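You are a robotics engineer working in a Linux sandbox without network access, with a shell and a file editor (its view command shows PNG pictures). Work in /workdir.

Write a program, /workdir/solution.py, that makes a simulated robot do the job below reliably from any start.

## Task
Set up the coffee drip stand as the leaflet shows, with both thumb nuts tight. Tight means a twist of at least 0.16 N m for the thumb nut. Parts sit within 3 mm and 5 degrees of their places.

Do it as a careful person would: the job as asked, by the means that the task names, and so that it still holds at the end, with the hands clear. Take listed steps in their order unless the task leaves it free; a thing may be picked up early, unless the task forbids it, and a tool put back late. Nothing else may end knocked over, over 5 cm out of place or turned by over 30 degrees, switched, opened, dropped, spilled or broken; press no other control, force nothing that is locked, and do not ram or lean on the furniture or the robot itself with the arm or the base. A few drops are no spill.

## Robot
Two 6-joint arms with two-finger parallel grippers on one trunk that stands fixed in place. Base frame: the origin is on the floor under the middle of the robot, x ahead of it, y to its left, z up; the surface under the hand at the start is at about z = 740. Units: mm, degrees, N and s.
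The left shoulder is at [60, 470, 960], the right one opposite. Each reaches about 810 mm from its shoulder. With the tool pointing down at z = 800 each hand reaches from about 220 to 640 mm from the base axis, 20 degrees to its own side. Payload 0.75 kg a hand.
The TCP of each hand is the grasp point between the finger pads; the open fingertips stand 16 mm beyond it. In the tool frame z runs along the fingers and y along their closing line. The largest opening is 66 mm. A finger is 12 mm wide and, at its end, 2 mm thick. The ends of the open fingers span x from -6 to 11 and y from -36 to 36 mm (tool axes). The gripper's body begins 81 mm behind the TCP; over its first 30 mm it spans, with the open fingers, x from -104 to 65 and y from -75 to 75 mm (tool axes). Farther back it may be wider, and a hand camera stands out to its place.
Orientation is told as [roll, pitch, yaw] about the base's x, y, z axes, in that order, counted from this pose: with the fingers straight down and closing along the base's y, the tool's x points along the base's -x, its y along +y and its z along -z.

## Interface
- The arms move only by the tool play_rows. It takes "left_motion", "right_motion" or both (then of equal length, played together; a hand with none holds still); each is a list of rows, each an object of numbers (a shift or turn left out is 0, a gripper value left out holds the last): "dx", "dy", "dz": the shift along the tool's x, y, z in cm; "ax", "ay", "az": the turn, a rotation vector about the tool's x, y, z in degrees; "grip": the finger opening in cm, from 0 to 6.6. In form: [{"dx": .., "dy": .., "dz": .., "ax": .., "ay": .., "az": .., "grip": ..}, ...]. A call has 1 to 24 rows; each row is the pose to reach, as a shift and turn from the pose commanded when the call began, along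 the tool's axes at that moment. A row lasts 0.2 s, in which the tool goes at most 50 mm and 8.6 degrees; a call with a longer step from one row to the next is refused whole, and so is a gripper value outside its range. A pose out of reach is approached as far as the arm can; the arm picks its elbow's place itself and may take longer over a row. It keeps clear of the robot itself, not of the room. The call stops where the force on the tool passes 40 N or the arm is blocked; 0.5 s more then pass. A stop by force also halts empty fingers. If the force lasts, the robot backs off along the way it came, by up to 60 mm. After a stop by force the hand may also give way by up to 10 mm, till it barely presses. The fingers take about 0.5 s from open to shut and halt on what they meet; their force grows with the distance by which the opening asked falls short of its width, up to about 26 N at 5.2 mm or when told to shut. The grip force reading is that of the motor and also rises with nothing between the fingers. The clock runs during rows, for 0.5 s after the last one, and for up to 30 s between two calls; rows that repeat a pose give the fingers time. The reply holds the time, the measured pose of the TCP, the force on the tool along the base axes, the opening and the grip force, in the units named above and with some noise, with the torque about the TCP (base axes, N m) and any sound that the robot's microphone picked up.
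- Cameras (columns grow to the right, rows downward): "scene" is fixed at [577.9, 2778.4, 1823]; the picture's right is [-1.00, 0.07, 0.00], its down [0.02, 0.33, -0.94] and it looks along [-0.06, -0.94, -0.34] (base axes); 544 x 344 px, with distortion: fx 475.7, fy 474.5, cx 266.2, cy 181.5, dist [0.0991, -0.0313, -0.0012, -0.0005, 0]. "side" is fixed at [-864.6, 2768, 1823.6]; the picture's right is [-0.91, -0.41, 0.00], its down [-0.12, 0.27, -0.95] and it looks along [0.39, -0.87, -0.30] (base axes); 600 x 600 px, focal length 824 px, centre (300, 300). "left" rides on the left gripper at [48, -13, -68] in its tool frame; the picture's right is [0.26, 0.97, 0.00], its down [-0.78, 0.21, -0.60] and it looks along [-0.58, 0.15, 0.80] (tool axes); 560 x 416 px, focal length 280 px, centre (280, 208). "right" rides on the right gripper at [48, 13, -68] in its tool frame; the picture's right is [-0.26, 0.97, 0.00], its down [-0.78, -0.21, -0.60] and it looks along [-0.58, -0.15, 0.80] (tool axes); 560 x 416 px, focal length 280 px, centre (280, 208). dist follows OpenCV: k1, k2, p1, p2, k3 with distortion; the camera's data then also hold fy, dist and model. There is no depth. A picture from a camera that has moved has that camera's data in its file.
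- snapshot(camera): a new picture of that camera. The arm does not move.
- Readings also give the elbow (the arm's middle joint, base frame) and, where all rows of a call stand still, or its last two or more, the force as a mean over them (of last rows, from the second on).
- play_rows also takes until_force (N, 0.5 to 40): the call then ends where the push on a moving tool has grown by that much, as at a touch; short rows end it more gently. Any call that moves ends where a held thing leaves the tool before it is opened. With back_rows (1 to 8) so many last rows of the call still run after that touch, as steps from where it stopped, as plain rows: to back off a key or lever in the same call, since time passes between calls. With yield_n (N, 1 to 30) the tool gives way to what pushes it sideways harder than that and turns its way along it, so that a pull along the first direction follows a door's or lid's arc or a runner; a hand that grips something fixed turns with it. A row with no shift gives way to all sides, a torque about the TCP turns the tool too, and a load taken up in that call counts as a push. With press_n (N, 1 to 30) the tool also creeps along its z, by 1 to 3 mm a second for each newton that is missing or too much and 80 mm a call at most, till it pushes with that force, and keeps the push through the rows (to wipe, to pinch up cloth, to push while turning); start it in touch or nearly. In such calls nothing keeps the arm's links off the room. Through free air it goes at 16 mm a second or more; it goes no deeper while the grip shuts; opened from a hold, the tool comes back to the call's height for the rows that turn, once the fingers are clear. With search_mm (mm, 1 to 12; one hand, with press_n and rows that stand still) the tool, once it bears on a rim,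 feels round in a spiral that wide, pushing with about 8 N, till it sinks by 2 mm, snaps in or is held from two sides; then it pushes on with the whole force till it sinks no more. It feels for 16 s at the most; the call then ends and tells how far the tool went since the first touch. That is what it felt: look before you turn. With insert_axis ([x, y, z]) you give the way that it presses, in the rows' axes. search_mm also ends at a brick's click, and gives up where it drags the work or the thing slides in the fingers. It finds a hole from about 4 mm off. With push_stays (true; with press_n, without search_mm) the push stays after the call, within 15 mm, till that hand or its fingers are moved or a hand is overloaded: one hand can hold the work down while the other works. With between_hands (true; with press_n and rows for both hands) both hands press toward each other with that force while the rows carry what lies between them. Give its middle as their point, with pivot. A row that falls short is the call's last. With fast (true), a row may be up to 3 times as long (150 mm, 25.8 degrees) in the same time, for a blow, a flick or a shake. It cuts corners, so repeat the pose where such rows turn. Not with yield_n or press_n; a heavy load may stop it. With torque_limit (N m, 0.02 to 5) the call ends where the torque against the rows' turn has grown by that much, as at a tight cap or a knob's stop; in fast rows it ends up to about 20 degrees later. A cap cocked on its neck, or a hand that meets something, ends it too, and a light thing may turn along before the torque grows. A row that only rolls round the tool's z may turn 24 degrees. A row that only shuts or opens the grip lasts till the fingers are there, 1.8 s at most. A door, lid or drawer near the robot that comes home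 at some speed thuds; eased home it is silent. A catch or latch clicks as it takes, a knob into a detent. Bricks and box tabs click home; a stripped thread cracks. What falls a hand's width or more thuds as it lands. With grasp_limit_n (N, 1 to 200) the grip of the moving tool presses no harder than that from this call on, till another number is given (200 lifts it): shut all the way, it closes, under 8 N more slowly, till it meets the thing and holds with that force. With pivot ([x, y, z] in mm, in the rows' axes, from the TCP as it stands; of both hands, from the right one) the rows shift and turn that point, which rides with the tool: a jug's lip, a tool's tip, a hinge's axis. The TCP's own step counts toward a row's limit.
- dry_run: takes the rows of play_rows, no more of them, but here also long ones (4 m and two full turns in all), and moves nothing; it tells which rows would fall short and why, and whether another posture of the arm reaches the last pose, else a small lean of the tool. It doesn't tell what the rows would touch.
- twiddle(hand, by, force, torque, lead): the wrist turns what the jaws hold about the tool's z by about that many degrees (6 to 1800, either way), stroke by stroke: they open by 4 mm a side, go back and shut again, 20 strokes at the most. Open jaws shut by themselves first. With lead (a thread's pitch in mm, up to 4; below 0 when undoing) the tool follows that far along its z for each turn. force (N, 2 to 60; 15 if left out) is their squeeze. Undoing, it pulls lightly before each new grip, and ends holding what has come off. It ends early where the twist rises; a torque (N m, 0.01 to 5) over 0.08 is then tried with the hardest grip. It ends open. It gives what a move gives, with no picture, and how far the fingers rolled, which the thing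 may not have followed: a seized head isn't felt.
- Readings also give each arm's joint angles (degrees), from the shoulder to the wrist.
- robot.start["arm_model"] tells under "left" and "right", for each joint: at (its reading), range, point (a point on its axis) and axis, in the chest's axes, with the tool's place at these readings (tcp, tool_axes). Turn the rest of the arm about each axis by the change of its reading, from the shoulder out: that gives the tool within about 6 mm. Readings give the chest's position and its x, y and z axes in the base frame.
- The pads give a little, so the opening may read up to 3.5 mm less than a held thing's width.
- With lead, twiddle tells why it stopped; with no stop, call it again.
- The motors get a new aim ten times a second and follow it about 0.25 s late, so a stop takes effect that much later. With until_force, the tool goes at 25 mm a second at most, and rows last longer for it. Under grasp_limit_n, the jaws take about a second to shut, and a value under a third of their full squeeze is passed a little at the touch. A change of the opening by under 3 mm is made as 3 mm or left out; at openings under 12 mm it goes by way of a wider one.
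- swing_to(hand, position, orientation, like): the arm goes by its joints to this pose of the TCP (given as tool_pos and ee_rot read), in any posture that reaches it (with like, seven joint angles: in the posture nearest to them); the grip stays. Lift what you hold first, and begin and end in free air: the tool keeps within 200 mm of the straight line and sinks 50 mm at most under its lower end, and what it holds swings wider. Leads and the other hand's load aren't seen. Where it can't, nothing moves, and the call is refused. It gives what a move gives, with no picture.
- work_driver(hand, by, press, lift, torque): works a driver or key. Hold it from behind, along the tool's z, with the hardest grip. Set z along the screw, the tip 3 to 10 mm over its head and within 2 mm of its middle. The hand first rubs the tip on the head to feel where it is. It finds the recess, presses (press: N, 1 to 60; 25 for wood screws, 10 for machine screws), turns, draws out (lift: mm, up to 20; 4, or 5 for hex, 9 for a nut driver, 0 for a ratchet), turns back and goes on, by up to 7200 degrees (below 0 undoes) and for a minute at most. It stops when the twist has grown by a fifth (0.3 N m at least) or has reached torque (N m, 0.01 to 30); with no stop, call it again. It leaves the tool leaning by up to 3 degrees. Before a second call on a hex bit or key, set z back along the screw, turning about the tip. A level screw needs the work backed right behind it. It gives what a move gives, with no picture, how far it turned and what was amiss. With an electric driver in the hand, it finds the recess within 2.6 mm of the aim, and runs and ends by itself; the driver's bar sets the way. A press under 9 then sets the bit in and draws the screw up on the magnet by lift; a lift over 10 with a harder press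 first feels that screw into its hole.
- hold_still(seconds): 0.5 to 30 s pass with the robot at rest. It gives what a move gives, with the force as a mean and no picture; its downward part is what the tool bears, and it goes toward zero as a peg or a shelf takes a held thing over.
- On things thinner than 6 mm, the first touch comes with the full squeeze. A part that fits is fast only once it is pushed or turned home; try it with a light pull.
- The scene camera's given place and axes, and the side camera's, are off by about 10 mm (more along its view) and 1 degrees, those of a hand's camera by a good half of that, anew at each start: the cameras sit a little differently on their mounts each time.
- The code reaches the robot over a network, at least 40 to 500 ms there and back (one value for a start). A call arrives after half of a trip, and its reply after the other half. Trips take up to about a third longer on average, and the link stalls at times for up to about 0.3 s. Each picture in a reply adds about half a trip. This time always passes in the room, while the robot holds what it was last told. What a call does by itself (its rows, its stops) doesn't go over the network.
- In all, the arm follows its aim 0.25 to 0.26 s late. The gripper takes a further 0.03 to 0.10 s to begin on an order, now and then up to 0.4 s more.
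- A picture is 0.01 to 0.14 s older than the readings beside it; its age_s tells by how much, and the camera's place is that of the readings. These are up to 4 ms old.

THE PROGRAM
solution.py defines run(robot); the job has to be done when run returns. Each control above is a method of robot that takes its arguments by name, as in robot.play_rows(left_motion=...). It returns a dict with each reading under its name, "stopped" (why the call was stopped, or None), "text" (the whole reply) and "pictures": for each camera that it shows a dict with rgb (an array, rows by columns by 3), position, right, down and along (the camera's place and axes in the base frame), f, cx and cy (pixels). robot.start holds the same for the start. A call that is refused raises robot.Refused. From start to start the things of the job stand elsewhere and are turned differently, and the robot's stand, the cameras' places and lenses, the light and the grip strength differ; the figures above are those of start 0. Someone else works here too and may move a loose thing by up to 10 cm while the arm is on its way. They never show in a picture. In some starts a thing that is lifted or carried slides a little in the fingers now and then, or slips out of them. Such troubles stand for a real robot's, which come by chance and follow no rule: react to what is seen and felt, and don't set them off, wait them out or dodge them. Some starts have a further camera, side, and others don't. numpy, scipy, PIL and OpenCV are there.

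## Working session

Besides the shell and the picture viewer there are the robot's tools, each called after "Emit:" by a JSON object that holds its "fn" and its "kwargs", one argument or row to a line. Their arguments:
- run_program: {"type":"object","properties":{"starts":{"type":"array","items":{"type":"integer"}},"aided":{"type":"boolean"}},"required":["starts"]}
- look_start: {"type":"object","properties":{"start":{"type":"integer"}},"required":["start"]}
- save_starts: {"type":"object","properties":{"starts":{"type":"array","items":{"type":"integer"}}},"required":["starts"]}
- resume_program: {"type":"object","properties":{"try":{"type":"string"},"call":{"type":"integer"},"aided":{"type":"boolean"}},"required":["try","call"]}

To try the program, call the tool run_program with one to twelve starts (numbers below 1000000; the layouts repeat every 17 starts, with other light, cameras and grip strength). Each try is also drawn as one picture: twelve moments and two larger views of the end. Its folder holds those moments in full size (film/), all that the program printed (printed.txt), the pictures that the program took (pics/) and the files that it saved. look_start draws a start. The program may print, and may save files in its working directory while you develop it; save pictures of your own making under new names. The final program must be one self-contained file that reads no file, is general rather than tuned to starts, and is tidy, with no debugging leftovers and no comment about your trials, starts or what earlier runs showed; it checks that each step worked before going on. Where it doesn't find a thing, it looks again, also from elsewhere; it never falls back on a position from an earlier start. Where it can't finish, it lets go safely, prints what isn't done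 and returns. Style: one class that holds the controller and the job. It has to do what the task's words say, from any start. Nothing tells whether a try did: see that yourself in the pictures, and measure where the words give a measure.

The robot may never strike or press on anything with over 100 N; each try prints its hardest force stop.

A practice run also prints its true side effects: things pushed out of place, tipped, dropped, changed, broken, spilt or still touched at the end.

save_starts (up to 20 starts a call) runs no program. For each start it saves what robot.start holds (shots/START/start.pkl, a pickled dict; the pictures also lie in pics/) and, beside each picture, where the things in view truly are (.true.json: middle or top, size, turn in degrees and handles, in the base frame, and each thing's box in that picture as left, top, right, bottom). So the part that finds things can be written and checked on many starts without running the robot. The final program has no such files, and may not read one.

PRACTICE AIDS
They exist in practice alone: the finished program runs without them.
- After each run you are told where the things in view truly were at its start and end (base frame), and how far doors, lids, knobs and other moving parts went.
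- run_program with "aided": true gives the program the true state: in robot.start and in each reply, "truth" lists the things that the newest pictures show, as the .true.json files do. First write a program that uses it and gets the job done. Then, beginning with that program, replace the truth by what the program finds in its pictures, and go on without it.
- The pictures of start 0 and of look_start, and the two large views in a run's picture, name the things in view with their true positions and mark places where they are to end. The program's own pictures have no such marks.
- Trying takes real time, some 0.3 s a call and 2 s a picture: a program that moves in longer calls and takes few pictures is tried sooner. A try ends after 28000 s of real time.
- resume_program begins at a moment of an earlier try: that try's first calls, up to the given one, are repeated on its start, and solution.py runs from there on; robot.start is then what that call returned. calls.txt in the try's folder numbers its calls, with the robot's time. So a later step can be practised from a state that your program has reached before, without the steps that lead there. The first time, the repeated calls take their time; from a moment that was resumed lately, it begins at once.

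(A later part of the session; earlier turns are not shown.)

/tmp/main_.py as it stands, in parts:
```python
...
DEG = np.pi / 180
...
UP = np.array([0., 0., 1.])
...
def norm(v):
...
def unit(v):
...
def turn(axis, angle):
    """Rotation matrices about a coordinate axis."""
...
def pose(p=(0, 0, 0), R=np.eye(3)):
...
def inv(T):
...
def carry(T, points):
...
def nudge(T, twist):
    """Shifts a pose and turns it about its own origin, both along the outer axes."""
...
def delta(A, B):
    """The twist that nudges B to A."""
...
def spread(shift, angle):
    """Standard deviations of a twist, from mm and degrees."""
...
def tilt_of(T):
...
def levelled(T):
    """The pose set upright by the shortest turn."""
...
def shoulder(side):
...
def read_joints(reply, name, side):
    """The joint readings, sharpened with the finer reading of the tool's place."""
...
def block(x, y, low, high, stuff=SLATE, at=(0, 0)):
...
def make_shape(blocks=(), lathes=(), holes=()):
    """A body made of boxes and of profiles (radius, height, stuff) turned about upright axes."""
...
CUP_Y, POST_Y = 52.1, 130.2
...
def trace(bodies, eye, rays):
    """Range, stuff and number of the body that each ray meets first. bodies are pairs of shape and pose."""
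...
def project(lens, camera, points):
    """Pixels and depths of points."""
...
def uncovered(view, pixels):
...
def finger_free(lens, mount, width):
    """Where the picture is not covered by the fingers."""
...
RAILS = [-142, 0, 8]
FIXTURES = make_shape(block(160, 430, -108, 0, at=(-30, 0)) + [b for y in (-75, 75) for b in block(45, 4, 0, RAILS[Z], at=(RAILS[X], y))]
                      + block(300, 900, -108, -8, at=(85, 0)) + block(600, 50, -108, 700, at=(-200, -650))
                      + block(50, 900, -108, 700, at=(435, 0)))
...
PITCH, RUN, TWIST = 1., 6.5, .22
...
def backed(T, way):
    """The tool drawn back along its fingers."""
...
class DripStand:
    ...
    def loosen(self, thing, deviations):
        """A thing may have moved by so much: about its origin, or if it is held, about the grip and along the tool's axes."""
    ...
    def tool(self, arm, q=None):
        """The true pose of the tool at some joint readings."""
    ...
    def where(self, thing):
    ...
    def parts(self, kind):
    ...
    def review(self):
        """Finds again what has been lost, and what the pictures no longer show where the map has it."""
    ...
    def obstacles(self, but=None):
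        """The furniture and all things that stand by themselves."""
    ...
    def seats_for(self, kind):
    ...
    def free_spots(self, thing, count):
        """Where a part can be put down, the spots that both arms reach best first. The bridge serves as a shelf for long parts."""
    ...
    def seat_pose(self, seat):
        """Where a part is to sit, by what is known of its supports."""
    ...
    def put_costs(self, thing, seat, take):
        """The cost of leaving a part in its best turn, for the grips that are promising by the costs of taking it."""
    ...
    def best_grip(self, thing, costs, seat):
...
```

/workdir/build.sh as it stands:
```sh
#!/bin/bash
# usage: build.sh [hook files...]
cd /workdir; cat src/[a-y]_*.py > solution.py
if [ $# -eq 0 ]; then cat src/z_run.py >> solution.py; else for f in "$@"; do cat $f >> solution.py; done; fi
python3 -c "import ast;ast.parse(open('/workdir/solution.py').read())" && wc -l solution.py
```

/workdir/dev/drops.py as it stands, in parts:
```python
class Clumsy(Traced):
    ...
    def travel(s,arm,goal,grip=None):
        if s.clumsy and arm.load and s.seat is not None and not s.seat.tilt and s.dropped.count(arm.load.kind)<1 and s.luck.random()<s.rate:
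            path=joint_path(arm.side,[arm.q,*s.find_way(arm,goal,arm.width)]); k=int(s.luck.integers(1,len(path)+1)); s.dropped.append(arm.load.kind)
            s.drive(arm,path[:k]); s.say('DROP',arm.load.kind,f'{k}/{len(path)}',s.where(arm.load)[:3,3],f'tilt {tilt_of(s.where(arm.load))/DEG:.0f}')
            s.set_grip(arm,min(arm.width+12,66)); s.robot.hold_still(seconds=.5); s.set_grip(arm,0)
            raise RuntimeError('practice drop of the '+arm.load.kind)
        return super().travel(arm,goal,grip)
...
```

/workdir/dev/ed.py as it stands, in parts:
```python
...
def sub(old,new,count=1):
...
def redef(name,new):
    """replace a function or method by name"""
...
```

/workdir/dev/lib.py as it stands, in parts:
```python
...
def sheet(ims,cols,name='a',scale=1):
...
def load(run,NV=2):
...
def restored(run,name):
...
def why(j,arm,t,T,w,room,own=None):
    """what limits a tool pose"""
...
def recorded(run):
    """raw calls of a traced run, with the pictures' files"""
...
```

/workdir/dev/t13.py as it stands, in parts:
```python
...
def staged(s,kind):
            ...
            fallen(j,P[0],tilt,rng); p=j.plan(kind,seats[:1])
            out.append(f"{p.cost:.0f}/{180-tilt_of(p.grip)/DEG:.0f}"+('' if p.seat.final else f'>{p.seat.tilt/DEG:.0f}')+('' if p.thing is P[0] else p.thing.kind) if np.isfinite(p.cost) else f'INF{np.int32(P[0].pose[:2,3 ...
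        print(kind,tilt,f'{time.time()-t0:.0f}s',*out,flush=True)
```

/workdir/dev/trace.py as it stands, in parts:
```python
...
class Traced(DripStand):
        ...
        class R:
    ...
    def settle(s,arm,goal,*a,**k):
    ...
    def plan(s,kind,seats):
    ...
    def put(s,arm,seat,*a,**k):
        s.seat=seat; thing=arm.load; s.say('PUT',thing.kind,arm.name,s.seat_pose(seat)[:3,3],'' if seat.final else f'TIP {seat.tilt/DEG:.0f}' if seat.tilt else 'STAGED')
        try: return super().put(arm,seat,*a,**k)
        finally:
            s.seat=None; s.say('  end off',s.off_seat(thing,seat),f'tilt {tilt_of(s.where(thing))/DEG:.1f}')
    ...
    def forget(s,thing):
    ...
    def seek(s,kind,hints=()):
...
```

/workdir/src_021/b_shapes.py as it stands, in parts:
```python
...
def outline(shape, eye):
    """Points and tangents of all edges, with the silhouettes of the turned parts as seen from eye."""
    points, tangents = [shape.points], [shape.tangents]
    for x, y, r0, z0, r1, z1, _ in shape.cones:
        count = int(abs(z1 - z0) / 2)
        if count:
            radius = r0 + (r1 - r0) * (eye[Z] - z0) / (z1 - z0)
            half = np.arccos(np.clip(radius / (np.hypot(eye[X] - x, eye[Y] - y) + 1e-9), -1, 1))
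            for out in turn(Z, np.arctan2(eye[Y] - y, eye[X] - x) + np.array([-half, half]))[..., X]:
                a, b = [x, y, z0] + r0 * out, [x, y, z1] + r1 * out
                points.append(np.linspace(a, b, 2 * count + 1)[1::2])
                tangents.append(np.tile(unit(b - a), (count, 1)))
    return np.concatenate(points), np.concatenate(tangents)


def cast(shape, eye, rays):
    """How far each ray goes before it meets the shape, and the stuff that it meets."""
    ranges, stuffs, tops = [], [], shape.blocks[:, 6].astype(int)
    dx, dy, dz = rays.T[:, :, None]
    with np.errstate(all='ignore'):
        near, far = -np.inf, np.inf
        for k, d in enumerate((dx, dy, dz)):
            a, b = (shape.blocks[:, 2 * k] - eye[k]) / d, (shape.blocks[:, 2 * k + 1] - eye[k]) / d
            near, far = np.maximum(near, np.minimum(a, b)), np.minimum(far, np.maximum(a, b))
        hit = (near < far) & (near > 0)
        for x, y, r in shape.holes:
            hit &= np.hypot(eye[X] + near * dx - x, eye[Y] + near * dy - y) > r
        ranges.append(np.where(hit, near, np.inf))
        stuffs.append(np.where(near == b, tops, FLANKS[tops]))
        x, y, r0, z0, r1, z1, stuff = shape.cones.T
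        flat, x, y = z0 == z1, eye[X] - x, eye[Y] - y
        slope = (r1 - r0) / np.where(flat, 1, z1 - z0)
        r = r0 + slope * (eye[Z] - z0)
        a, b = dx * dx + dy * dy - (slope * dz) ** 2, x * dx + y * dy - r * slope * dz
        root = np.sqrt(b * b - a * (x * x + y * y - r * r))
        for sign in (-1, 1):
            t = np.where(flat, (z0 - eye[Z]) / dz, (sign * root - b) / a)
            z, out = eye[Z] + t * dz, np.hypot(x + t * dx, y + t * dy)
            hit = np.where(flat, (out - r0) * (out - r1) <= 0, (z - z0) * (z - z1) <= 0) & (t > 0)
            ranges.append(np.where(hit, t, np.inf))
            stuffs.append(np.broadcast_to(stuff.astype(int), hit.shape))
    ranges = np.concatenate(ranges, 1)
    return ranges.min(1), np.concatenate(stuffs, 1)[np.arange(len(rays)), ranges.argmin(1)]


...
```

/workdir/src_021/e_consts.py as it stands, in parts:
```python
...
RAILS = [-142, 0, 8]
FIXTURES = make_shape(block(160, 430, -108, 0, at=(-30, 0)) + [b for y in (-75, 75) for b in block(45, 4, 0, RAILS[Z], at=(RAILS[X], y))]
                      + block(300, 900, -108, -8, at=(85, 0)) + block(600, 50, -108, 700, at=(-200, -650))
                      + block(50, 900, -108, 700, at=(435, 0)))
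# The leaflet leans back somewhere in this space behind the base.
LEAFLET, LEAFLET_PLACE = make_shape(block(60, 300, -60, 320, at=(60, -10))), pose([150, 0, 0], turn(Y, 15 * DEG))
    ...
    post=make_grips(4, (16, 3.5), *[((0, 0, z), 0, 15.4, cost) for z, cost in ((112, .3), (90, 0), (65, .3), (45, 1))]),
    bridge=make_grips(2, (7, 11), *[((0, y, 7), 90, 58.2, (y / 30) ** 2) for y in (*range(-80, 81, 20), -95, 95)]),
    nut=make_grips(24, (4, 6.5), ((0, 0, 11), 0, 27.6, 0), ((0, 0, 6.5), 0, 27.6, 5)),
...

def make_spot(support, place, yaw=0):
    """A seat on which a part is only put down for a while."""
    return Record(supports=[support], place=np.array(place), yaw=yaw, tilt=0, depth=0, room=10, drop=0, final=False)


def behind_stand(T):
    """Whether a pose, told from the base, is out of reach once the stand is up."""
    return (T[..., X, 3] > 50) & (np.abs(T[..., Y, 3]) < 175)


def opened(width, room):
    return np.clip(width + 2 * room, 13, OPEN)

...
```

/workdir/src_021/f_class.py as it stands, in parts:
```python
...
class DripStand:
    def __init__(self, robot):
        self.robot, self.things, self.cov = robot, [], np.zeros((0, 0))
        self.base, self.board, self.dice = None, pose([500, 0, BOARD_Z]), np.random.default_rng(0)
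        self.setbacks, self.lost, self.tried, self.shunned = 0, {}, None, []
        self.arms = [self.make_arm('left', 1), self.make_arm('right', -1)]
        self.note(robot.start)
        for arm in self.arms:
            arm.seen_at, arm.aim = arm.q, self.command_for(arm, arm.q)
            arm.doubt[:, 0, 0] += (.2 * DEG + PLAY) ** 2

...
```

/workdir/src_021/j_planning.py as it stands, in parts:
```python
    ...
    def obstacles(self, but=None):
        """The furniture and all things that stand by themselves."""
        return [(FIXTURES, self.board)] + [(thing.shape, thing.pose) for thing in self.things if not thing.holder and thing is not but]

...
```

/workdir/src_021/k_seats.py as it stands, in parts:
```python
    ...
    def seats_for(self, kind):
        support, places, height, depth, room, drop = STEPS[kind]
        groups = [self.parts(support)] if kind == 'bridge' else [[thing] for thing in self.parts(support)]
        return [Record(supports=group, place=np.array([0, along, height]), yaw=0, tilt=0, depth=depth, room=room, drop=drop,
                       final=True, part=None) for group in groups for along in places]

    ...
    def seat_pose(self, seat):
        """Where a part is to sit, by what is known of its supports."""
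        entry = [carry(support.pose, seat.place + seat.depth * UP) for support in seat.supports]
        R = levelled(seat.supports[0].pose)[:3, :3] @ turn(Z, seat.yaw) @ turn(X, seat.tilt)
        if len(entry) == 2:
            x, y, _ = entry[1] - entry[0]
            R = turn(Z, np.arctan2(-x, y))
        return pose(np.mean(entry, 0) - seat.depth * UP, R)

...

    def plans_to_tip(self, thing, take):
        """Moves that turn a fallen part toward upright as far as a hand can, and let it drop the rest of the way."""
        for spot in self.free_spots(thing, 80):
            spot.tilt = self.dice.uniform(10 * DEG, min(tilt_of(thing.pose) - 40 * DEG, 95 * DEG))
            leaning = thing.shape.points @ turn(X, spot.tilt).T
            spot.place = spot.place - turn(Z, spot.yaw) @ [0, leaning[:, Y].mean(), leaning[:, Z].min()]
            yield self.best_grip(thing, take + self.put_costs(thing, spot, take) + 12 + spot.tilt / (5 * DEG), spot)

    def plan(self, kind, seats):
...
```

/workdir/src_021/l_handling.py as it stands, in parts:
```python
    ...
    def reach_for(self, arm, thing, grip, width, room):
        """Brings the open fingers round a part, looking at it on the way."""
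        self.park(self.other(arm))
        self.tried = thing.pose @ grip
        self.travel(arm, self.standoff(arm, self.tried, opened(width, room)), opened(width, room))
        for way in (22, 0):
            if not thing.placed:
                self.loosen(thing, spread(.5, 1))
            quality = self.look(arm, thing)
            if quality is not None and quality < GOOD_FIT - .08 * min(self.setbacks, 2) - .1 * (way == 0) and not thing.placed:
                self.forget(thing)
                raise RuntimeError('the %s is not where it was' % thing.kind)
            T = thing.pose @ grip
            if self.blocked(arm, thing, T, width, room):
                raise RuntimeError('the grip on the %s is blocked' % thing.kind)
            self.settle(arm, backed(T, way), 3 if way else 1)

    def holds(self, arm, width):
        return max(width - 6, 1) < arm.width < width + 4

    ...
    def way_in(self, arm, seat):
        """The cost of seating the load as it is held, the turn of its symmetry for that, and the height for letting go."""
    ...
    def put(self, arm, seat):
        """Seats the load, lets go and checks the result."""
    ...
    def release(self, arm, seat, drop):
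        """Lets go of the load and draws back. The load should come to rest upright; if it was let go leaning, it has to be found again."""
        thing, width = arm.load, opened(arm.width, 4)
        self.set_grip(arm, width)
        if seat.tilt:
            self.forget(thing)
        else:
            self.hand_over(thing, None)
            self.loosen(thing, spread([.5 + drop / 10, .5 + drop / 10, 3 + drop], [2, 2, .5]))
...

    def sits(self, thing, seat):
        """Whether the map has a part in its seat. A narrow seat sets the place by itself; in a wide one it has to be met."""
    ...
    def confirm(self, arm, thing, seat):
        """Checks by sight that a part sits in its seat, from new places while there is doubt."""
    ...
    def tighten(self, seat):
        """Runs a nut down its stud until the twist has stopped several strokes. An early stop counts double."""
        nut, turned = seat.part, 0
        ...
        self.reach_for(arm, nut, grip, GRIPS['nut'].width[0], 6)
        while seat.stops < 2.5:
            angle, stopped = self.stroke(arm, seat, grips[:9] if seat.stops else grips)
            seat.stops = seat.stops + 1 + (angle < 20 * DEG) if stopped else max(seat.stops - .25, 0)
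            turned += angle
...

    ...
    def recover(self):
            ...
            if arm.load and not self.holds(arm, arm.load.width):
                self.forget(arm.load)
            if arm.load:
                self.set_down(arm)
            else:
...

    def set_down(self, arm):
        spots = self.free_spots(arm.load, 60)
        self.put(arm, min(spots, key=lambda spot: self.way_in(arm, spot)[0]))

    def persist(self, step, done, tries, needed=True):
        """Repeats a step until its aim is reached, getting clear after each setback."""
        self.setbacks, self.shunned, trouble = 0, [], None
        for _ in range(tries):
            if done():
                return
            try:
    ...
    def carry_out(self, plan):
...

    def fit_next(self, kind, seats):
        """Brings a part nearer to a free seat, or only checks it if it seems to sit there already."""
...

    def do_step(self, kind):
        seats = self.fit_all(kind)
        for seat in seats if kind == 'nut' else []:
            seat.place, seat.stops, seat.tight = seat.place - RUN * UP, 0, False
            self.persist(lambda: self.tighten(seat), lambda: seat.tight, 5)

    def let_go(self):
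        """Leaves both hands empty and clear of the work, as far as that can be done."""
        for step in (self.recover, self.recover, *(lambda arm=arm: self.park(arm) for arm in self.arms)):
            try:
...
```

```bash
cd /workdir && cat > /tmp/a.py <<'E'
exec(open('/workdir/dev/lib.py').read())
RAW,PIC,S=recorded('021_start91')
for c in list(range(590,602))+list(range(608,618)):
    n,kw,r=RAW[c-1]
    if n=='play_rows': print(c,r['right_tool_pos'],r['right_ee_rot'],r['right_joint angles'],r['right_ft_force'],r['right_width'])
j=restored('021_start91','bridge'); arm=j.arms[1]
q=read_joints(RAW[613][2],'right',-1); t=j.parts('bridge')[0]; print(why(j,arm,t,j.tool(arm,q),58.2,7))
print([(t.kind,t.pose[:3,3].round()) for t in j.things if not t.placed])
E
python3 /tmp/a.py; awk '$1>=575 && $1<=592' runs/021_start91/log.txt | cut -c1-170
```

```text
590 [471.3, -170.3, 801.9] [-1.5, -45.8, 91.2] [20.9, 38.1, 0.0, 98.5, 66.8, 46.4, -119.8] [-4.1, -0.5, -0.8] 65.9
593 [474.2, -149.7, 784.5] [-2.2, -45.9, 91.5] [23.3, 41.7, 0.0, 95.8, 69.1, 44.2, -120.5] [3.3, -0.4, -1.5] 65.9
596 [474.0, -137.7, 773.2] [-2.2, -45.6, 91.7] [24.8, 43.9, 0.0, 94.0, 69.8, 43.1, -120.4] [-7.7, -8.4, 6.6] 66.1
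597 [474.3, -137.4, 773.3] [-2.6, -45.7, 92.2] [24.8, 43.9, 0.0, 93.9, 70.0, 43.1, -120.8] [-10.9, -13.1, 9.7] 66.1
598 [474.3, -137.4, 773.2] [-2.4, -45.7, 92.0] [24.8, 43.9, 0.0, 93.8, 69.7, 43.2, -120.4] [-8.8, -12.3, 8.9] 66.1
599 [474.5, -137.2, 773.2] [-2.4, -45.8, 92.2] [24.7, 44.1, 0.0, 93.7, 69.8, 43.4, -120.6] [-11.8, -18.1, 13.8] 66.1
600 [475.4, -136.9, 773.4] [-2.3, -45.8, 91.8] [24.7, 44.0, 0.0, 93.6, 69.8, 43.3, -120.3] [-1.2, -1.8, 4.0] 57.4
601 [475.6, -137.1, 773.7] [-2.3, -45.8, 91.8] [24.7, 44.0, 0.0, 93.6, 69.7, 43.3, -120.3] [-1.0, -0.7, 0.1] 58.1
608 [475.9, -148.6, 785.2] [-1.8, -45.9, 92.7] [23.2, 42.4, 0.0, 94.0, 67.2, 45.8, -119.4] [-1.5, -0.3, -1.2] 66.1
611 [477.7, -135.8, 773.6] [-1.6, -46.2, 92.4] [24.4, 44.9, 0.0, 91.9, 68.6, 45.0, -119.6] [-6.8, -10.2, 7.9] 66.1
612 [477.8, -135.7, 773.6] [-1.7, -46.2, 92.6] [24.4, 44.9, 0.0, 91.8, 68.5, 45.0, -119.6] [-8.5, -9.9, 11.1] 66.1
613 [477.9, -135.6, 773.6] [-1.7, -46.1, 92.7] [24.5, 45.0, 0.0, 91.7, 68.2, 45.1, -119.4] [-10.1, -12.6, 13.0] 66.1
614 [478.1, -135.3, 773.5] [-1.8, -46.2, 93.0] [24.4, 45.1, 0.0, 91.5, 68.2, 45.3, -119.5] [-6.7, -16.3, 16.2] 66.1
615 [479.3, -135.7, 774.0] [-1.9, -46.1, 92.7] [24.4, 45.0, 0.0, 91.5, 68.2, 45.0, -119.3] [-8.0, -11.2, 9.0] 57.4
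616 [477.3, -134.7, 802.9] [-1.7, -45.7, 92.8] [24.7, 40.9, 0.0, 92.3, 64.7, 46.1, -114.6] [-2.5, -1.4, -1.6] 57.4
disc#47:-8.5 q=[  24   45   91   68   45 -119] 
[('bridge', array([466., -33., 755.])), ('lid', array([ 489., -323.,  748.])), ('lid', array([453., 262., 748.])), ('holder', array([592., 368., 748.])), ('holder', array([527., 368., 748.])), ('brush', array([ 470., -409.,  748.])), ('stand', array([ 470., -409.,  748.])), ('disc', array([ 450., -234.,  748.])), ('cup', array([ 579., -243.,  748.])), ('nut', array([498., 154., 747.])), ('disc', array([ 463., -473.,  745.])), ('nut', array([397., 150., 751.])), ('cup', array([ 579., -331.,  748.]))]
 577  1050   settle 3 [-0.2 -0.  -1. ]
 578  1050   grip 0 -> 12.8 f22.4 moved [ 0.4  0.4 -0.1]
 579  1053 PUT disc right [ 526.1 -212.8  748. ] STAGED
 581  1054   look r base:0.34 *disc:0.83 | hand disc [-0.1  0.3  0.1  0.1 -0.1  0. ] | off [-68.5 -36.1  49.5] tilt 0.7 sd 0.65
 583  1058   settle 1 [-0.1 -0.3 -2. ]
 585  1059   look r base:0.52 *disc:0.84 | hand disc [-0.1  0.2  0.2  0.1 -0.2  0. ] | off [-0.2  0.  13.1] tilt 0.0 sd 0.53
 585  1059   settle 0 [-0.2  0.1  8.1]
 586  1061   rub 0 [ 0.3  0.4  2.7  0.1 -0.2  0. ] F [-7.0, -3.6, -0.1] | off [0.4 0.5 0.2] tilt 0.2 sd 0.53
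 587  1062   grip 21 -> 20.7 f0.1 moved [0.7 0.3 1.3]
 588  1064   end off [1.2 0.8 0.1] tilt 0.0
 588  1064   plan cpu 0.9
 588  1064 TAKE bridge right  cost 13.1 at [466.  -33.3 755.4] tilt 0 grip [  0.  -91.1   3.8] rel 45 lean 45 heading 90
 592  1075   look r base:0.62 ?brid:0.62 
```

```bash
cd /workdir && cat dev/show.py | head -30; python3 dev/show.py 021_start91 592 595 607 610 -c 2
```

```text
"""usage: show.py run call [call...] [-k zoom] [-c x0,y0,x1,y1] [-raw]"""
exec(open('/workdir/dev/lib.py').read())
a=sys.argv[1:]; raw='-raw' in a; a=[x for x in a if x!='-raw']
def opt(n,d):
    if n in a: i=a.index(n); v=a[i+1]; del a[i:i+2]; return v
    return d
k=int(opt('-k',1)); box=[int(x) for x in opt('-c','0,0,560,416').split(',')]; cols=int(opt('-n',3))
run=glob.glob(f'/workdir/runs/{a[0]}*')[0]; S={s['call']:s for s in pickle.load(open(run+'/trace.pkl','rb'))['shots']}; ims=[]
RAW=pickle.load(open(run+'/trace.pkl','rb'))['raw']; C=[k+1 for k,r in enumerate(RAW) if r[0]=='snapshot']
PIC=dict(zip(C[::-1],sorted(glob.glob(run+'/pics/*.png'),key=lambda f:-int(os.path.basename(f).split('_')[0]))))
for c in map(int,a[1:]):
    f=PIC[c]; v=develop(np.array(Image.open(f).convert('RGB')))
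    if c in S and not raw:
        s=S[c]; v.lens=Record(focal=s['lens'][0],centre=s["lens"][1],size=(416,560)); v.camera=s['camera']; v.free=finger_free(v.lens,s['mount'],s["width"])
        if s.get('other') is not None: cover_balls(v,v.camera,*s['other'][:2])
        B=[(SHAPES[t[0]],t[1]) for t in s['things']]; im=overlay(Record(things=B,bodies=lambda:B),v,k=k)
    else: im=cv2.resize(shown(v.image),None,fx=k,fy=k,interpolation=cv2.INTER_CUBIC)
    im=np.ascontiguousarray(im[box[1]*k:box[3]*k,box[0]*k:box[2]*k]); cv2.putText(im,str(c),(4,14),0,.5,(255,0,0),2); ims.append(im)
sheet(ims,min(cols,len(ims)))Traceback (most recent call last):
  File "/workdir/dev/show.py", line 18, in <module>
    im=np.ascontiguousarray(im[box[1]*k:box[3]*k,box[0]*k:box[2]*k]); cv2.putText(im,str(c),(4,14),0,.5,(255,0,0),2); ims.append(im)
                               ~~~^^^
IndexError: list index out of range
```

```bash
cd /workdir && python3 dev/show.py 021_start91 592 595 607 610 -n 2
```

```text
(no output)
```

View /workdir/v/a.png

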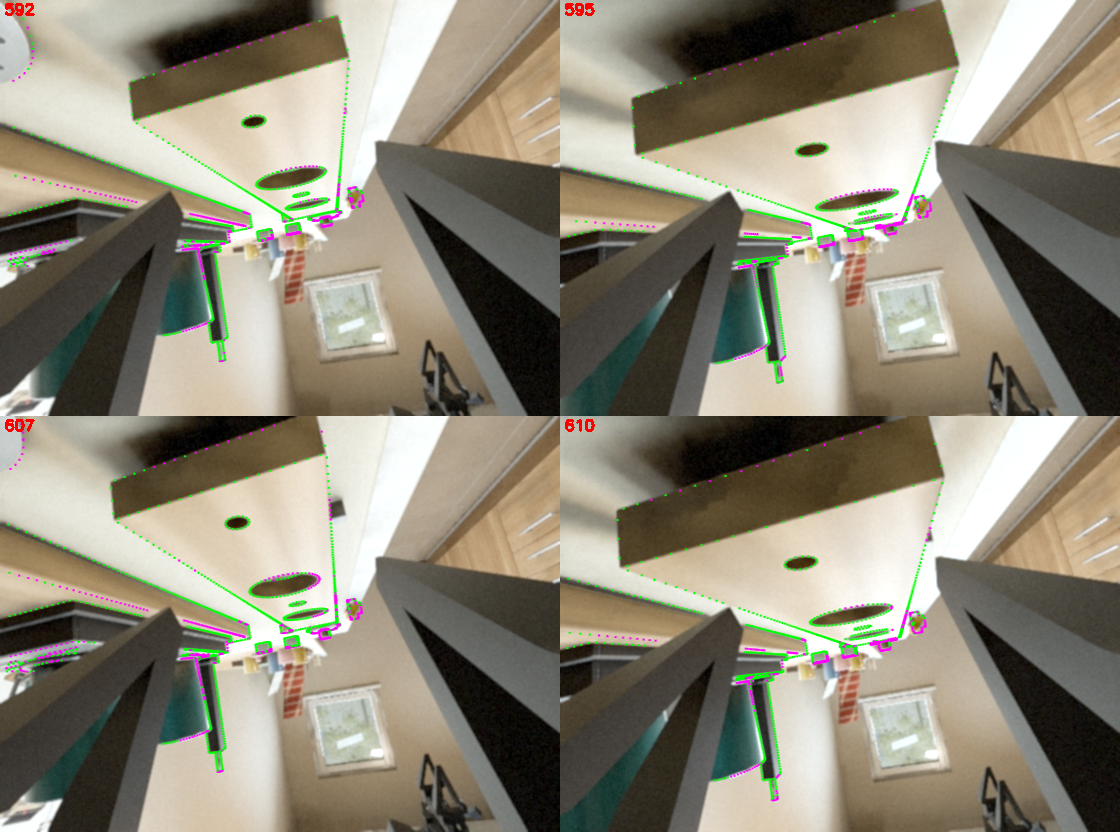

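```bash
cd /workdir && cat > /tmp/a.py <<'E'
exec(open('/workdir/dev/lib.py').read())
ims=[]
for run in ('021_start91','021_start87','021_start85','021_start96','021_start100','021_start89'):
    RAW,PIC,S=recorded(run); best=[]
    for c,s in S.items():
        base=s['things'][0][1]; br=[t[1] for t in s['things'] if t[0]=='bridge']
        if len(s['things'])<10 or (br and br[0][2,3]<880): continue
        lens=Record(focal=s['lens'][0],centre=s['lens'][1],size=(416,560))
        P=carry(base,np.array([[-187,-100,8.],[-97,-100,8],[-187,100,8],[-97,100,8]])); u,d=project(lens,s['camera'],P)
        v=Record(free=finger_free(lens,s['mount'],s['width']))
        n=((d>15)&uncovered(v,u)).sum(); best.append((n-d.mean()/1000,c))
    for _,c in sorted(best)[-2:]:
        s=S[c]; lens=Record(focal=s['lens'][0],centre=s['lens'][1]); g=np.indices((260,600)).reshape(2,-1).T/2+[-210,-150]
        u=project(lens,s['camera'],carry(s['things'][0][1],np.c_[g,np.full(len(g),8)]))[0].reshape(260,600,2).astype(np.float32)
        im=cv2.remap(np.array(Image.open(PIC[c]).convert('RGB')),u[...,0],u[...,1],cv2.INTER_LINEAR)
        for y in (-100,-75,75,100): cv2.line(im,(2*(y+150),0),(2*(y+150),12),(255,0,0))
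        for x in (-187,-97): cv2.line(im,(280,2*(x+210)),(320,2*(x+210)),(255,0,0))
        cv2.putText(im,f'{run[-3:]} {c}',(4,250),0,.5,(255,0,0),1); ims.append(im)
sheet(ims,2)
E
python3 /tmp/a.py
```

```text
(no output)
```

View /workdir/v/a.png

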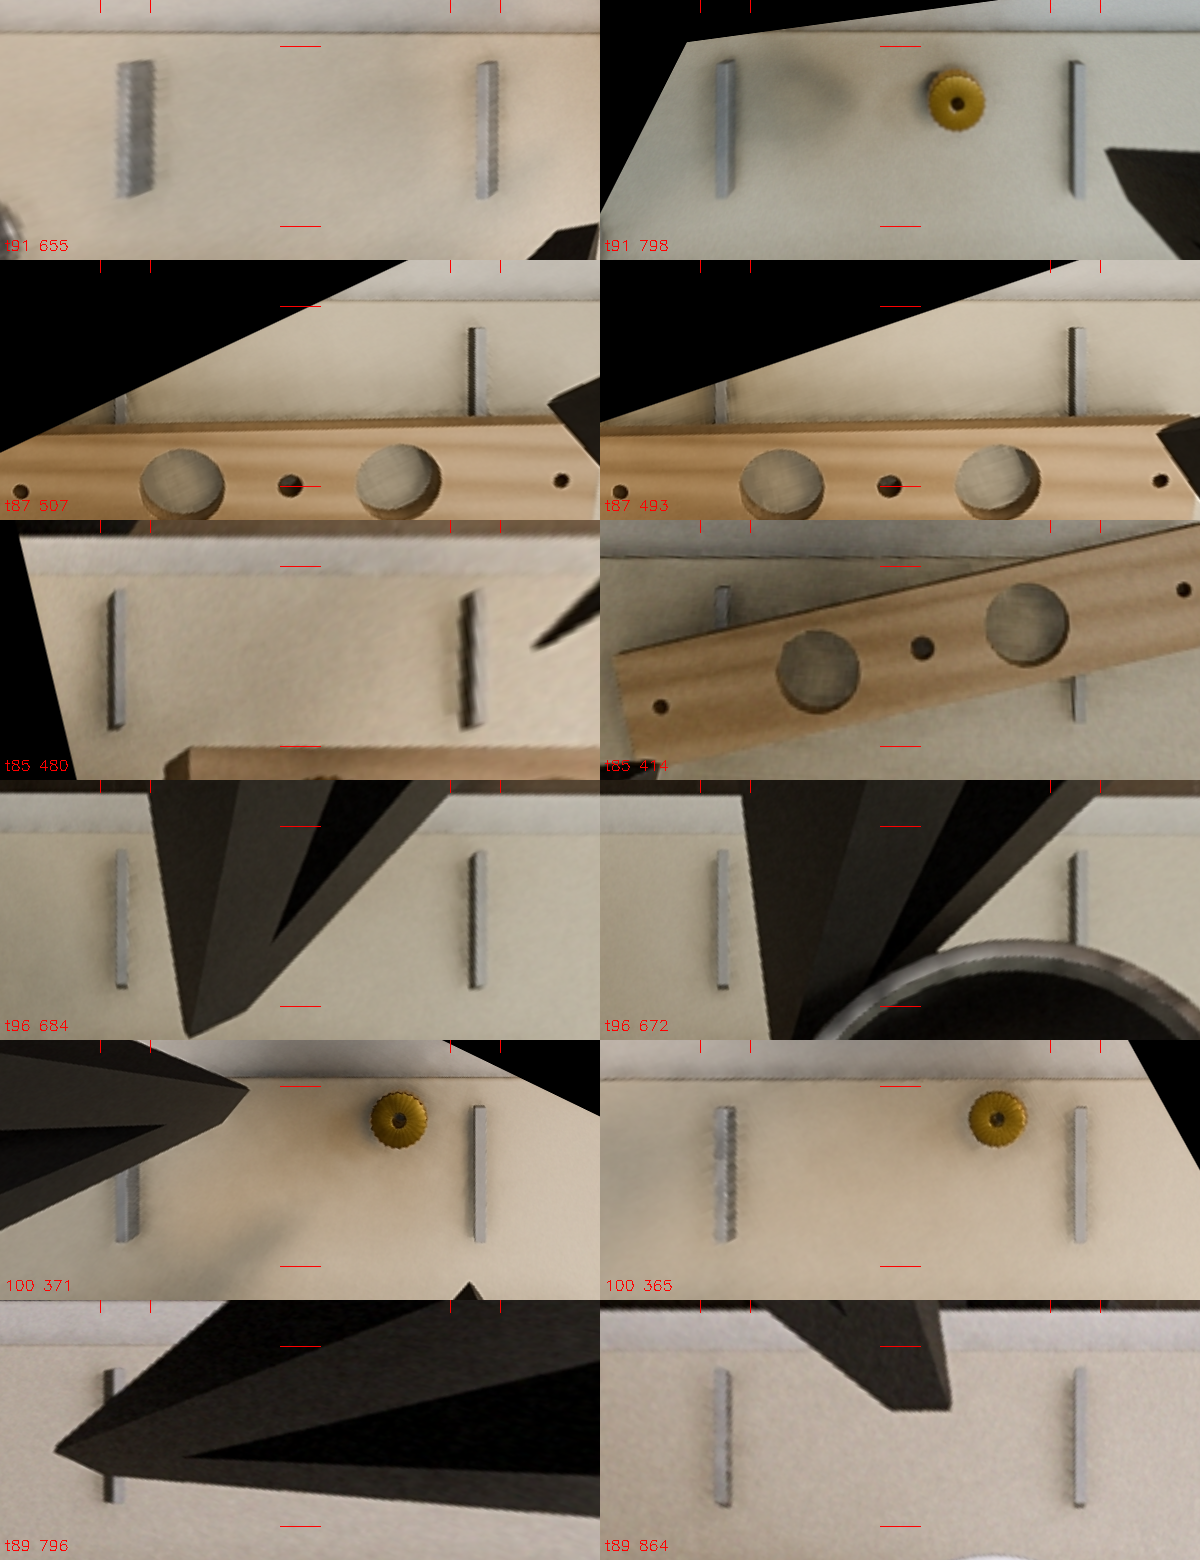

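```bash
cd /workdir && cat > /tmp/e.py <<'E'
exec(open('dev/ed.py').read())
# rails and the robot's own platform
sub("for y in (-75, 75) for b in block(45, 4, 0, RAILS[Z], at=(RAILS[X], y))]","for y in (-90, 90) for b in block(35, 3.5, 0, RAILS[Z], at=(RAILS[X], y))]")
sub("# The leaflet leans back","""# The robot's own platform and the feet of its arms.
BODY = make_shape(block(183, 640, 780, 843) + [b for side in (1, -1) for b in block(75, 75, 843, 990, at=shoulder(side))])
# The leaflet leans back""")
sub('''        """The furniture and all things that stand by themselves."""
        return [(FIXTURES, self.board)] + [(thing.shape, thing.pose) for thing in self.things if not thing.holder and thing is not but]''',
'''        """The robot's body, the furniture and all things that stand by themselves."""
        standing = [(thing.shape, thing.pose) for thing in self.things if not thing.holder and thing is not but]
        return [(BODY, pose()), (FIXTURES, self.board), *standing]''')
# holes count in distances; grips on the bridge's webs
sub('''    for x, y, r0, z0, r1, z1, _ in shape.cones:
        r, z = np.hypot(points[:, X] - x''','''    for x, y, r in shape.holes:
        gap = np.maximum(gap, r - np.hypot(points[:, X] - x, points[:, Y] - y))
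    for x, y, r0, z0, r1, z1, _ in shape.cones:
        r, z = np.hypot(points[:, X] - x''')
sub("for y in (*range(-80, 81, 20), -95, 95)]),","for y in (*range(-80, 81, 20), -100, 100)],\n                      *[((24.2, y, 7), 90, 9.6, 9) for y in (-CUP_Y, CUP_Y)]),")
# spots with any attitude
redef('make_spot','''
def make_spot(support, place, yaw=0):
    """A seat on which a part is only put down for a while."""
    return Record(supports=[support], place=np.array(place), attitude=turn(Z, yaw), depth=0, room=10, drop=0, final=False)


def lean_on(spot, shape, R):
    """Makes a spot one on which the part just touches down, leaning by R."""
    spot.attitude = spot.attitude @ R
    points = shape.points @ spot.attitude.T
    spot.place = spot.place - [*points[:, :2].mean(0), points[:, Z].min()]
''')
sub('''        return [Record(supports=group, place=np.array([0, along, height]), yaw=0, tilt=0, depth=depth, room=room, drop=drop,
                       final=True, part=None) for group in groups for along in places]''',
'''        return [Record(kind=kind, supports=group, place=np.array([0, along, height]), attitude=np.eye(3), depth=depth, room=room,
                       drop=drop, final=True, part=None) for group in groups for along in places]''')
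sub("[:3, :3] @ turn(Z, seat.yaw) @ turn(X, seat.tilt)","[:3, :3] @ seat.attitude")
redef('plans_to_tip','''
    def plans_to_tip(self, thing, take):
        """Moves that turn a fallen part toward upright as far as a hand can, and let it drop the rest of the way."""
        for spot in self.free_spots(thing, 80):
            tilt = self.dice.uniform(10 * DEG, min(tilt_of(thing.pose) - 40 * DEG, 95 * DEG))
            lean_on(spot, thing.shape, turn(X, tilt))
            yield self.best_grip(thing, take + self.put_costs(thing, spot, take) + 12 + tilt / (5 * DEG), spot)
''')
sub("        if seat.tilt:\n","        if tilt_of(seat.attitude):\n")
redef('set_down','''
    def set_down(self, arm):
        """Puts the load on a free spot: upright if that can be done, else leaning as it is held."""
        spots, W = self.free_spots(arm.load, 60), self.where(arm.load)
        if all(np.isinf(self.way_in(arm, spot)[0]) for spot in spots):
            for spot in spots:
                spot.drop = 15
                lean_on(spot, arm.load.shape, (inv(levelled(W)) @ W)[:3, :3])
        self.put(arm, min(spots, key=lambda spot: self.way_in(arm, spot)[0]))
''')
# the fingers must get there
sub('''            self.settle(arm, backed(T, way), 3 if way else 1)
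''','''            self.settle(arm, backed(T, way), 3 if way else 1)
        if norm(delta(T, self.tool(arm))[:3]) > 4.5 + self.setbacks:
            raise RuntimeError('the fingers are held up at the %s' % thing.kind)
''')
# three stops
sub('"""Runs a nut down its stud until the twist has stopped several strokes. An early stop counts double."""','"""Runs a nut down its stud until the twist has stopped three strokes in close succession."""')
sub("        while seat.stops < 2.5:","        while seat.stops < 2.2:")
sub("seat.stops + 1 + (angle < 20 * DEG) if stopped","seat.stops + 1 if stopped")
# beakers are checked again after a fall
sub('''                self.forget(arm.load)
            if arm.load:''','''                self.mind_fall(arm.load)
            if arm.load:''')
sub('''    def set_down(self, arm):''','''    def mind_fall(self, thing):
        """A part that has fallen is to be sought, and the beakers that it may have knocked are to be checked again."""
        self.forget(thing)
        for seat in self.seats:
            if seat.kind == 'beaker' and seat.part and norm((seat.part.pose - thing.pose)[:2, 3]) < thing.shape.radius + 60:
                self.loosen(seat.part, spread(2, 2))
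                seat.part.placed, seat.part = False, None

    def set_down(self, arm):''')
redef('fit_next','''
    def empty_seats(self):
        """The empty seats of the earliest step that has any."""
        empty = [seat for seat in self.seats if not seat.part]
        return [seat for seat in empty if seat.kind == empty[0].kind]

    def fit_next(self):
        """Brings a part nearer to an empty seat, or only checks it if it seems to sit there already."""
        seats = self.empty_seats()
        kind = seats[0].kind
        self.seek(kind, [self.seat_pose(seat) for seat in seats])
        self.review()
        for thing in self.parts(kind):
            for seat in seats:
                if not thing.placed and self.sits(thing, seat):
                    return self.confirm(self.arms[int(thing.pose[Y, 3] < 0)], thing, seat)
        self.carry_out(self.plan(kind, seats))
''')
redef('fit_all','')
redef('do_step','''
    def do_step(self, kind):
        seats = self.seats_for(kind)
        self.seats += seats
        self.persist(self.fit_next, lambda: not self.empty_seats(), 9 + 4 * len(seats))
        for seat in seats if kind == 'nut' else []:
            seat.place, seat.stops, seat.tight = seat.place - RUN * UP, 0, False
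            self.persist(lambda: self.tighten(seat), lambda: seat.tight, 5)
''')
sub("self.robot, self.things, self.cov = robot, [], np.zeros((0, 0))","self.robot, self.things, self.seats, self.cov = robot, [], [], np.zeros((0, 0))")
E
python3 /tmp/e.py && sed -i "s/f'TIP {seat.tilt\/DEG:.0f}' if seat.tilt/f'TIP {tilt_of(seat.attitude)\/DEG:.0f}' if tilt_of(seat.attitude)/" dev/trace.py && sed -i "s/not s.seat.tilt/not tilt_of(s.seat.attitude)/" dev/drops.py && sed -i "s/p.seat.tilt/tilt_of(p.seat.attitude)/" dev/t13.py && grep -n "\.tilt\b\|\.yaw\b" src/*.py dev/trace.py dev/drops.py dev/t6.py dev/t13.py; cat dev/par.sh; nproc; grep -n "def mind_fall" -B14 -A50 src/l_handling.py | sed -n 1,10p
```

```text
#!/bin/bash
# par.sh script args... : splits the args over two processes
s=$1; shift; a=(); b=(); k=0; for x in "$@"; do if ((k++%2)); then b+=($x); else a+=($x); fi; done
export OMP_NUM_THREADS=1 OPENBLAS_NUM_THREADS=1
python3 $s "${a[@]}" > /tmp/o1 2>&1 & sleep 1; python3 $s "${b[@]}" > /tmp/o2 2>&1; wait; cat /tmp/o1 /tmp/o2
2
215-
216-    def recover(self):
217-        """After a setback: gets the hands clear, and puts down or gives up for lost what they held."""
218-        self.stir(2.5)
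219-        for arm in self.arms:
220-            if arm.load and not self.holds(arm, arm.load.width):
221-                self.mind_fall(arm.load)
222-            if arm.load:
223-                self.set_down(arm)
224-            else:
```

```bash
cd /workdir && (time bash dev/par.sh dev/t6.py 17 20 18 19 21 22 23 24 25 26 27 28 29 30 31 32 33) 2>&1 | cut -c1-330
```

```text
17 11s panL0/0 gridR0/22 beakL0/22 beakL0/0 postL3/52 postL0/0 bridL0/22 nutL3/45 nutL0/-22 [l150/0] [r150/0] cupR1/38 cupR0/15 discR5/38 discR0/15 lidL0/-22 lidR0/15 brusR2/30
18 21s aside nut 1 panL1/22 gridR6/15> gridL1/45 beakL1/38 beakL0/22 postL5/8> postR0/22 postL0/15 bridL6/38 nutL0/-22 nutR0/22 [l120/30] [r120/38] cupR2/52 cupR1/30 discR6/0> discR3/30 discL2/30 lidL5/-38 lidR2/30 brusR6/60
21 17s panL5/30> panR0/0 gridR0/8 beakR2/45 beakL1/30 postL4/8> postL0/22 postR0/8 bridR0/15 nutL25/90> nutR2/52 nutL0/22 [r150/0] [l120/38] cupR1/30 cupR0/8 discR2/30 discR0/8 lidL2/38 lidR0/8 brusR0/15
23 26s panL12/15~> panR2/38 gridR8/45~ beakL11/0> beakR7/52 beakL1/45 postL5/22> postL1/38 postR1/30 discR17/0> bridR13/45 nutL4/8> nutL1/30 nutR0/22 [r120/38] [l90/45] cupR2/52 cupR1/38 discR6/52 discR5/38 lidL3/45 lidR2/38 brusR6/60
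25 17s panL1/-22 gridR0/22 beakL2/45 beakL1/-22 postL4/-8> postR0/8 postL0/8 bridR1/22 nutL4/0> nutL0/-15 nutR0/8 [l135/30] [r150/8] cupR1/30 cupR0/15 discR4/38 discR0/15 lidL2/30 lidR1/15 brusR1/30
27 12s panL2/15 gridR0/22 beakL2/45 beakL0/22 postL4/-8> postL0/8 postR0/8 bridR1/30 nutL3/45 nutR1/30 [l135/30] [r150/8] cupR1/30 cupR0/15 discR4/30 discR1/15 lidL2/30 lidR0/15 brusR1/30
29 15s aside nut 9 panL2/30 gridR5/52 beakL1/38 beakL0/22 postL5/-8> postR1/30 postL0/15 bridL5/38 nutL5/60 nutL0/-22 [l120/30] [r120/38] cupR5/52 cupR1/30 discL4/45 discR3/30 lidR2/30 lidL1/30 brusR6/60
31 11s panL1/-22 gridR1/15 beakL2/45 beakL0/22 postL4/-8> postL0/8 postR0/8 bridR1/30 nutR2/38 nutL0/15 [l135/30] [r150/8] cupR1/30 cupR0/15 discR3/38 discR0/15 lidL2/30 lidR0/15 brusR1/30
33 15s panL3/15 gridR6/22> gridL1/45 beakL1/38 beakL0/22 postL5/-8> postR1/30 postL0/15 bridL5/38 nutL6/60 nutL0/15 [l120/30] [r120/38] cupR2/52 cupR1/30 discR3/38 !!discno disc  lidR2/38 lidL2/30 brusR6/60
20 11s panL1/15 gridR1/22 beakL0/22 beakL0/8 postL3/52 postL0/0 bridL0/22 nutL3/45 nutL0/-8 [l150/0] [r150/0] cupR1/38 cupR0/15 discR4/38 discR0/15 lidR1/-22 lidL0/-22 brusR2/30
19 10s panL5/8> panR0/15 gridR1/30 beakL3/52 beakL1/30 postL5/8> postR1/22 postL0/22 bridR2/38 nutR3/45 nutL1/22 [l105/30] [r120/22] cupR1/45 cupR0/22 discR4/45 discR4/30 lidL2/38 lidR2/22 brusR3/38
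22 11s panL1/22 gridR4/22~ beakL2/45 beakL0/22 postL4/-8> postL0/8 postR0/8 bridR1/22 nutR2/38 nutL0/-22 [l135/30] [r150/8] cupR1/30 cupR0/15 discR4/30 discR0/15 lidL2/30 lidR0/15 brusR1/30
24 11s panL2/15 gridR0/22 beakL1/45 beakL0/22 postL4/-8> postL0/8 postR0/8 bridR1/30 nutR2/38 nutL0/15 [l135/30] [r150/8] cupR1/30 cupR0/15 discR4/30 discR0/15 lidL2/30 lidR0/15 brusR1/30
26 18s panL6/22~ gridR0/22 beakL1/45 beakL0/22 postL4/-8> postL0/8 postR0/0 bridR1/30 nutL4/-8> nutL0/15 nutR0/8 [l135/30] [r150/8] cupR1/30 cupR0/15 discR4/30 discR1/15 lidL2/30 lidR0/15 brusR1/30
28 15s aside nut 1 panL5/15> panR0/0 gridR4/22~ beakL1/45 beakR1/38 postL4/8> postL1/38 postR0/8 bridR0/8 nutR1/30 nutR0/8 [r150/0] [r90/38] cupR0/-15 cupR0/15 discR2/-22 discR0/15 lidL3/45 lidR0/8 brusR0/8
30 12s panL1/22 gridR0/22 beakL2/45 beakL1/22 postL4/-8> postL0/8 postR0/8 bridR1/30 nutR2/38 nutL0/15 [l135/30] [r150/8] cupR1/30 cupR0/15 discR3/38 discR0/15 lidL2/30 lidR0/15 brusR1/30
32 12s panL5/45 gridR0/22 beakL2/45 beakL0/22 postL4/-8> postL0/8 postR0/8 bridR1/30 nutL6/68 nutL0/15 [l135/30] [r150/8] cupR1/30 cupR0/15 discR3/30 discR0/15 lidL2/30 lidR0/15 brusR1/30

real	2m25.345s
user	4m1.076s
sys	0m4.174s
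```

```bash
cd /workdir && cat > dev/t14.py <<'E'
"""t14.py kind : plans for a flat part that has come down anywhere near the stand"""
exec(open('/workdir/dev/t13.py').read().split("for kind in sys.argv")[0])
from scipy.optimize import minimize
def rest(j,t,x,y,yaw):
    """lowest pose of the part over (x,y), by a plane resting on the height map"""
    from scipy.optimize import linprog
    g=np.stack(np.meshgrid(np.linspace(t.shape.low[0],t.shape.high[0],12),np.linspace(t.shape.low[1],t.shape.high[1],50)),-1).reshape(-1,2)
    P=g@turn(Z,yaw)[:2,:2].T+[x,y]; B=j.obstacles(t); h=np.array([1100-min(trace(B,np.r_[p,1100],np.array([[1e-6,1e-6,-1]]))[0][0],400) for p in P])
    r=linprog([1,0,0],-np.c_[np.ones(len(P)),P-[x,y]],-h,bounds=[(None,None)]*3); z,a,b=r.x
    n=unit(np.array([-a,-b,1])); return nudge(pose([x,y,z],turn(Z,yaw)),np.r_[0,0,0,unit(np.cross(UP,n))*np.arccos(n[2])])
for kind in sys.argv[1:]:
  rng=np.random.default_rng(2)
  for s in (1,2,5,0,6,11):
    out=[]; t0=time.time()
    for k in range(8):
        j,seats=staged(s,kind); t=j.parts(kind)[0]; a=rng.uniform(0,1)
        p=t.pose[:2,3]*(1-a)+a*j.board[:2,3]+rng.normal(0,8,2); yaw=np.arctan2(t.pose[1,0],t.pose[0,0])+rng.normal(0,.15)
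        t.pose=rest(j,t,*p,yaw)
        if tilt_of(t.pose)>40*DEG: continue
        pl=j.plan(kind,seats); w=norm(pl.grip[:2,3]*[1,0])>15 and kind=='bridge'
        out.append(f"{np.int32(t.pose[:3,3]-j.board[:3,3])}t{tilt_of(t.pose)/DEG:.0f}:{pl.cost:.0f}"+'w'*int(w)+('' if pl.seat.final else '>')+('' if pl.thing is t else pl.thing.kind))
    print(kind,s,f'{time.time()-t0:.0f}s',*out,flush=True)
E
time bash dev/par.sh dev/t14.py bridge pan grid
```

```text
bridge 1 4s [-128    8   11]t10:7 [-126   19    8]t0:5 [-101   12    6]t12:14w [-108   13    7]t12:13w [-108   27   13]t5:8 [-162   21    8]t0:5
bridge 2 3s [  0  -6 147]t0:4 [-118    8   12]t2:3 [-119   -1    7]t0:4
bridge 5 4s [-105  -11    7]t14:12w [-114   -5    7]t0:2 [-110  -19    8]t0:4 [-101  -12    6]t10:11w
bridge 0 3s [-119   44    7]t0:1 [-106   58    7]t8:9 [-133   62    8]t0:0
bridge 6 6s [-127    4    8]t0:17 [-111   -3    8]t0:17 [-120   -7   12]t2:26w [-79   0  15]t16:22
bridge 11 4s [-67  -1  85]t30:1 [-98  -8   6]t10:13w [-75   8  22]t23:6 [-141   -7    8]t0:0
grid 1 3s [  53 -217   31]t18:4 [  40 -118   32]t22:5 [  52 -202   11]t7:5> [  37 -160   33]t34:4 [-2 -8 35]t0:1 [  52 -187   23]t18:5 [  59 -181   17]t11:5> [  57 -252    0]t0:5>
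grid 2 2s [ 30 -91  35]t9:1 [  44 -149   27]t22:1 [ 22 -37  38]t2:1 [ 31 -91  37]t10:1 [  79 -252    0]t0:1 [ 17 -28  38]t2:1 [  34 -120   33]t25:1 [  63 -241    9]t5:1
grid 5 2s [ 13 -70  35]t0:0 [  51 -119   30]t20:4 [  60 -147   23]t19:1 [ 117 -264   46]t30:5 [  88 -236   57]t0:0 [  93 -250   57]t0:0 [-4  5 35]t0:0
grid 0 3s [  60 -252    0]t0:0 [  28 -108   38]t10:0 [  93 -270    0]t0:0 [  64 -263    0]t0:0 [ -8 -20  31]t5:0 [15  0 22]t1:0 [  29 -111   37]t25:0 [  8 -55  36]t9:0
grid 6 7s [-1 -9 35]t0:11> [ 32 -88  37]t10:12> [ 121 -287    0]t0:10 [ 109 -262    0]t0:9>cup [ 125 -294    0]t0:6 [  57 -128   29]t23:18> [  68 -172   28]t28:18> [ 20 -30  38]t2:12>
grid 11 3s [  52 -155   27]t19:0 [  1 -11  35]t0:0 [  97 -258   50]t30:5 [  58 -163   30]t21:2 [  36 -103   36]t21:1 [ 118 -339    0]t0:0 [ 40 -69  35]t0:0 [ 22 -99  38]t7:0
pan 1 3s [ 79 254   0]t0:4 [ 54 136  28]t16:2 [ 77 260   0]t0:6 [ 57 201  37]t23:2 [-1 12 23]t0:1 [ 75 230  34]t23:2 [ 83 254   0]t0:4 [ 88 318   0]t0:2
pan 2 4s [28 94 31]t22:4 [ 41 131  26]t27:4 [22 25 31]t6:1 [29 87 32]t26:4 [ 73 269   0]t0:5> [17 30 31]t7:1 [ 31 116  31]t27:4 [ 58 238  20]t12:6>
pan 5 3s [15 52 32]t8:0 [ 54 159  58]t29:1 [ 64 164  58]t31:2 [124 302   0]t0:1 [ 94 279   0]t0:1 [ 99 264   0]t0:2 [-4 18 23]t0:0
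pan 0 5s [ 91 332  37]t21:0 [ 41 156  61]t22:0 [126 375   0]t0:0 [ 98 379   0]t0:0 [-4 45 31]t8:0 [16 15 23]t0:0 [ 42 149  59]t21:0 [14 65 33]t8:0
pan 6 4s [-2  6 23]t0:3 [14 87 35]t10:5 [ 64 263   0]t0:13> [ 58 227  10]t6:10> [ 68 248   9]t5:11> [34 93 29]t29:7 [ 34 153  29]t28:5 [13 36 32]t8:3
pan 11 5s [ 48 141  28]t20:2 [ 1  7 22]t0:0 [ 91 225   9]t14:7> [ 54 168  23]t23:4 [34 77 30]t26:2 [110 303   0]t0:4> [39 75 28]t22:1 [20 97 37]t26:2
real	0m45.423s
user	1m9.074s
sys	0m0.421s
```

```bash
cd /workdir && sed -i "s/s.luck.random()<s.rate:/s.luck.random()<dict(bridge=.7,pan=.4,grid=.4).get(arm.load.kind,.16):/" dev/drops.py && ./build.sh dev/trace.py dev/drops.py
```

```text
2065 solution.py
```

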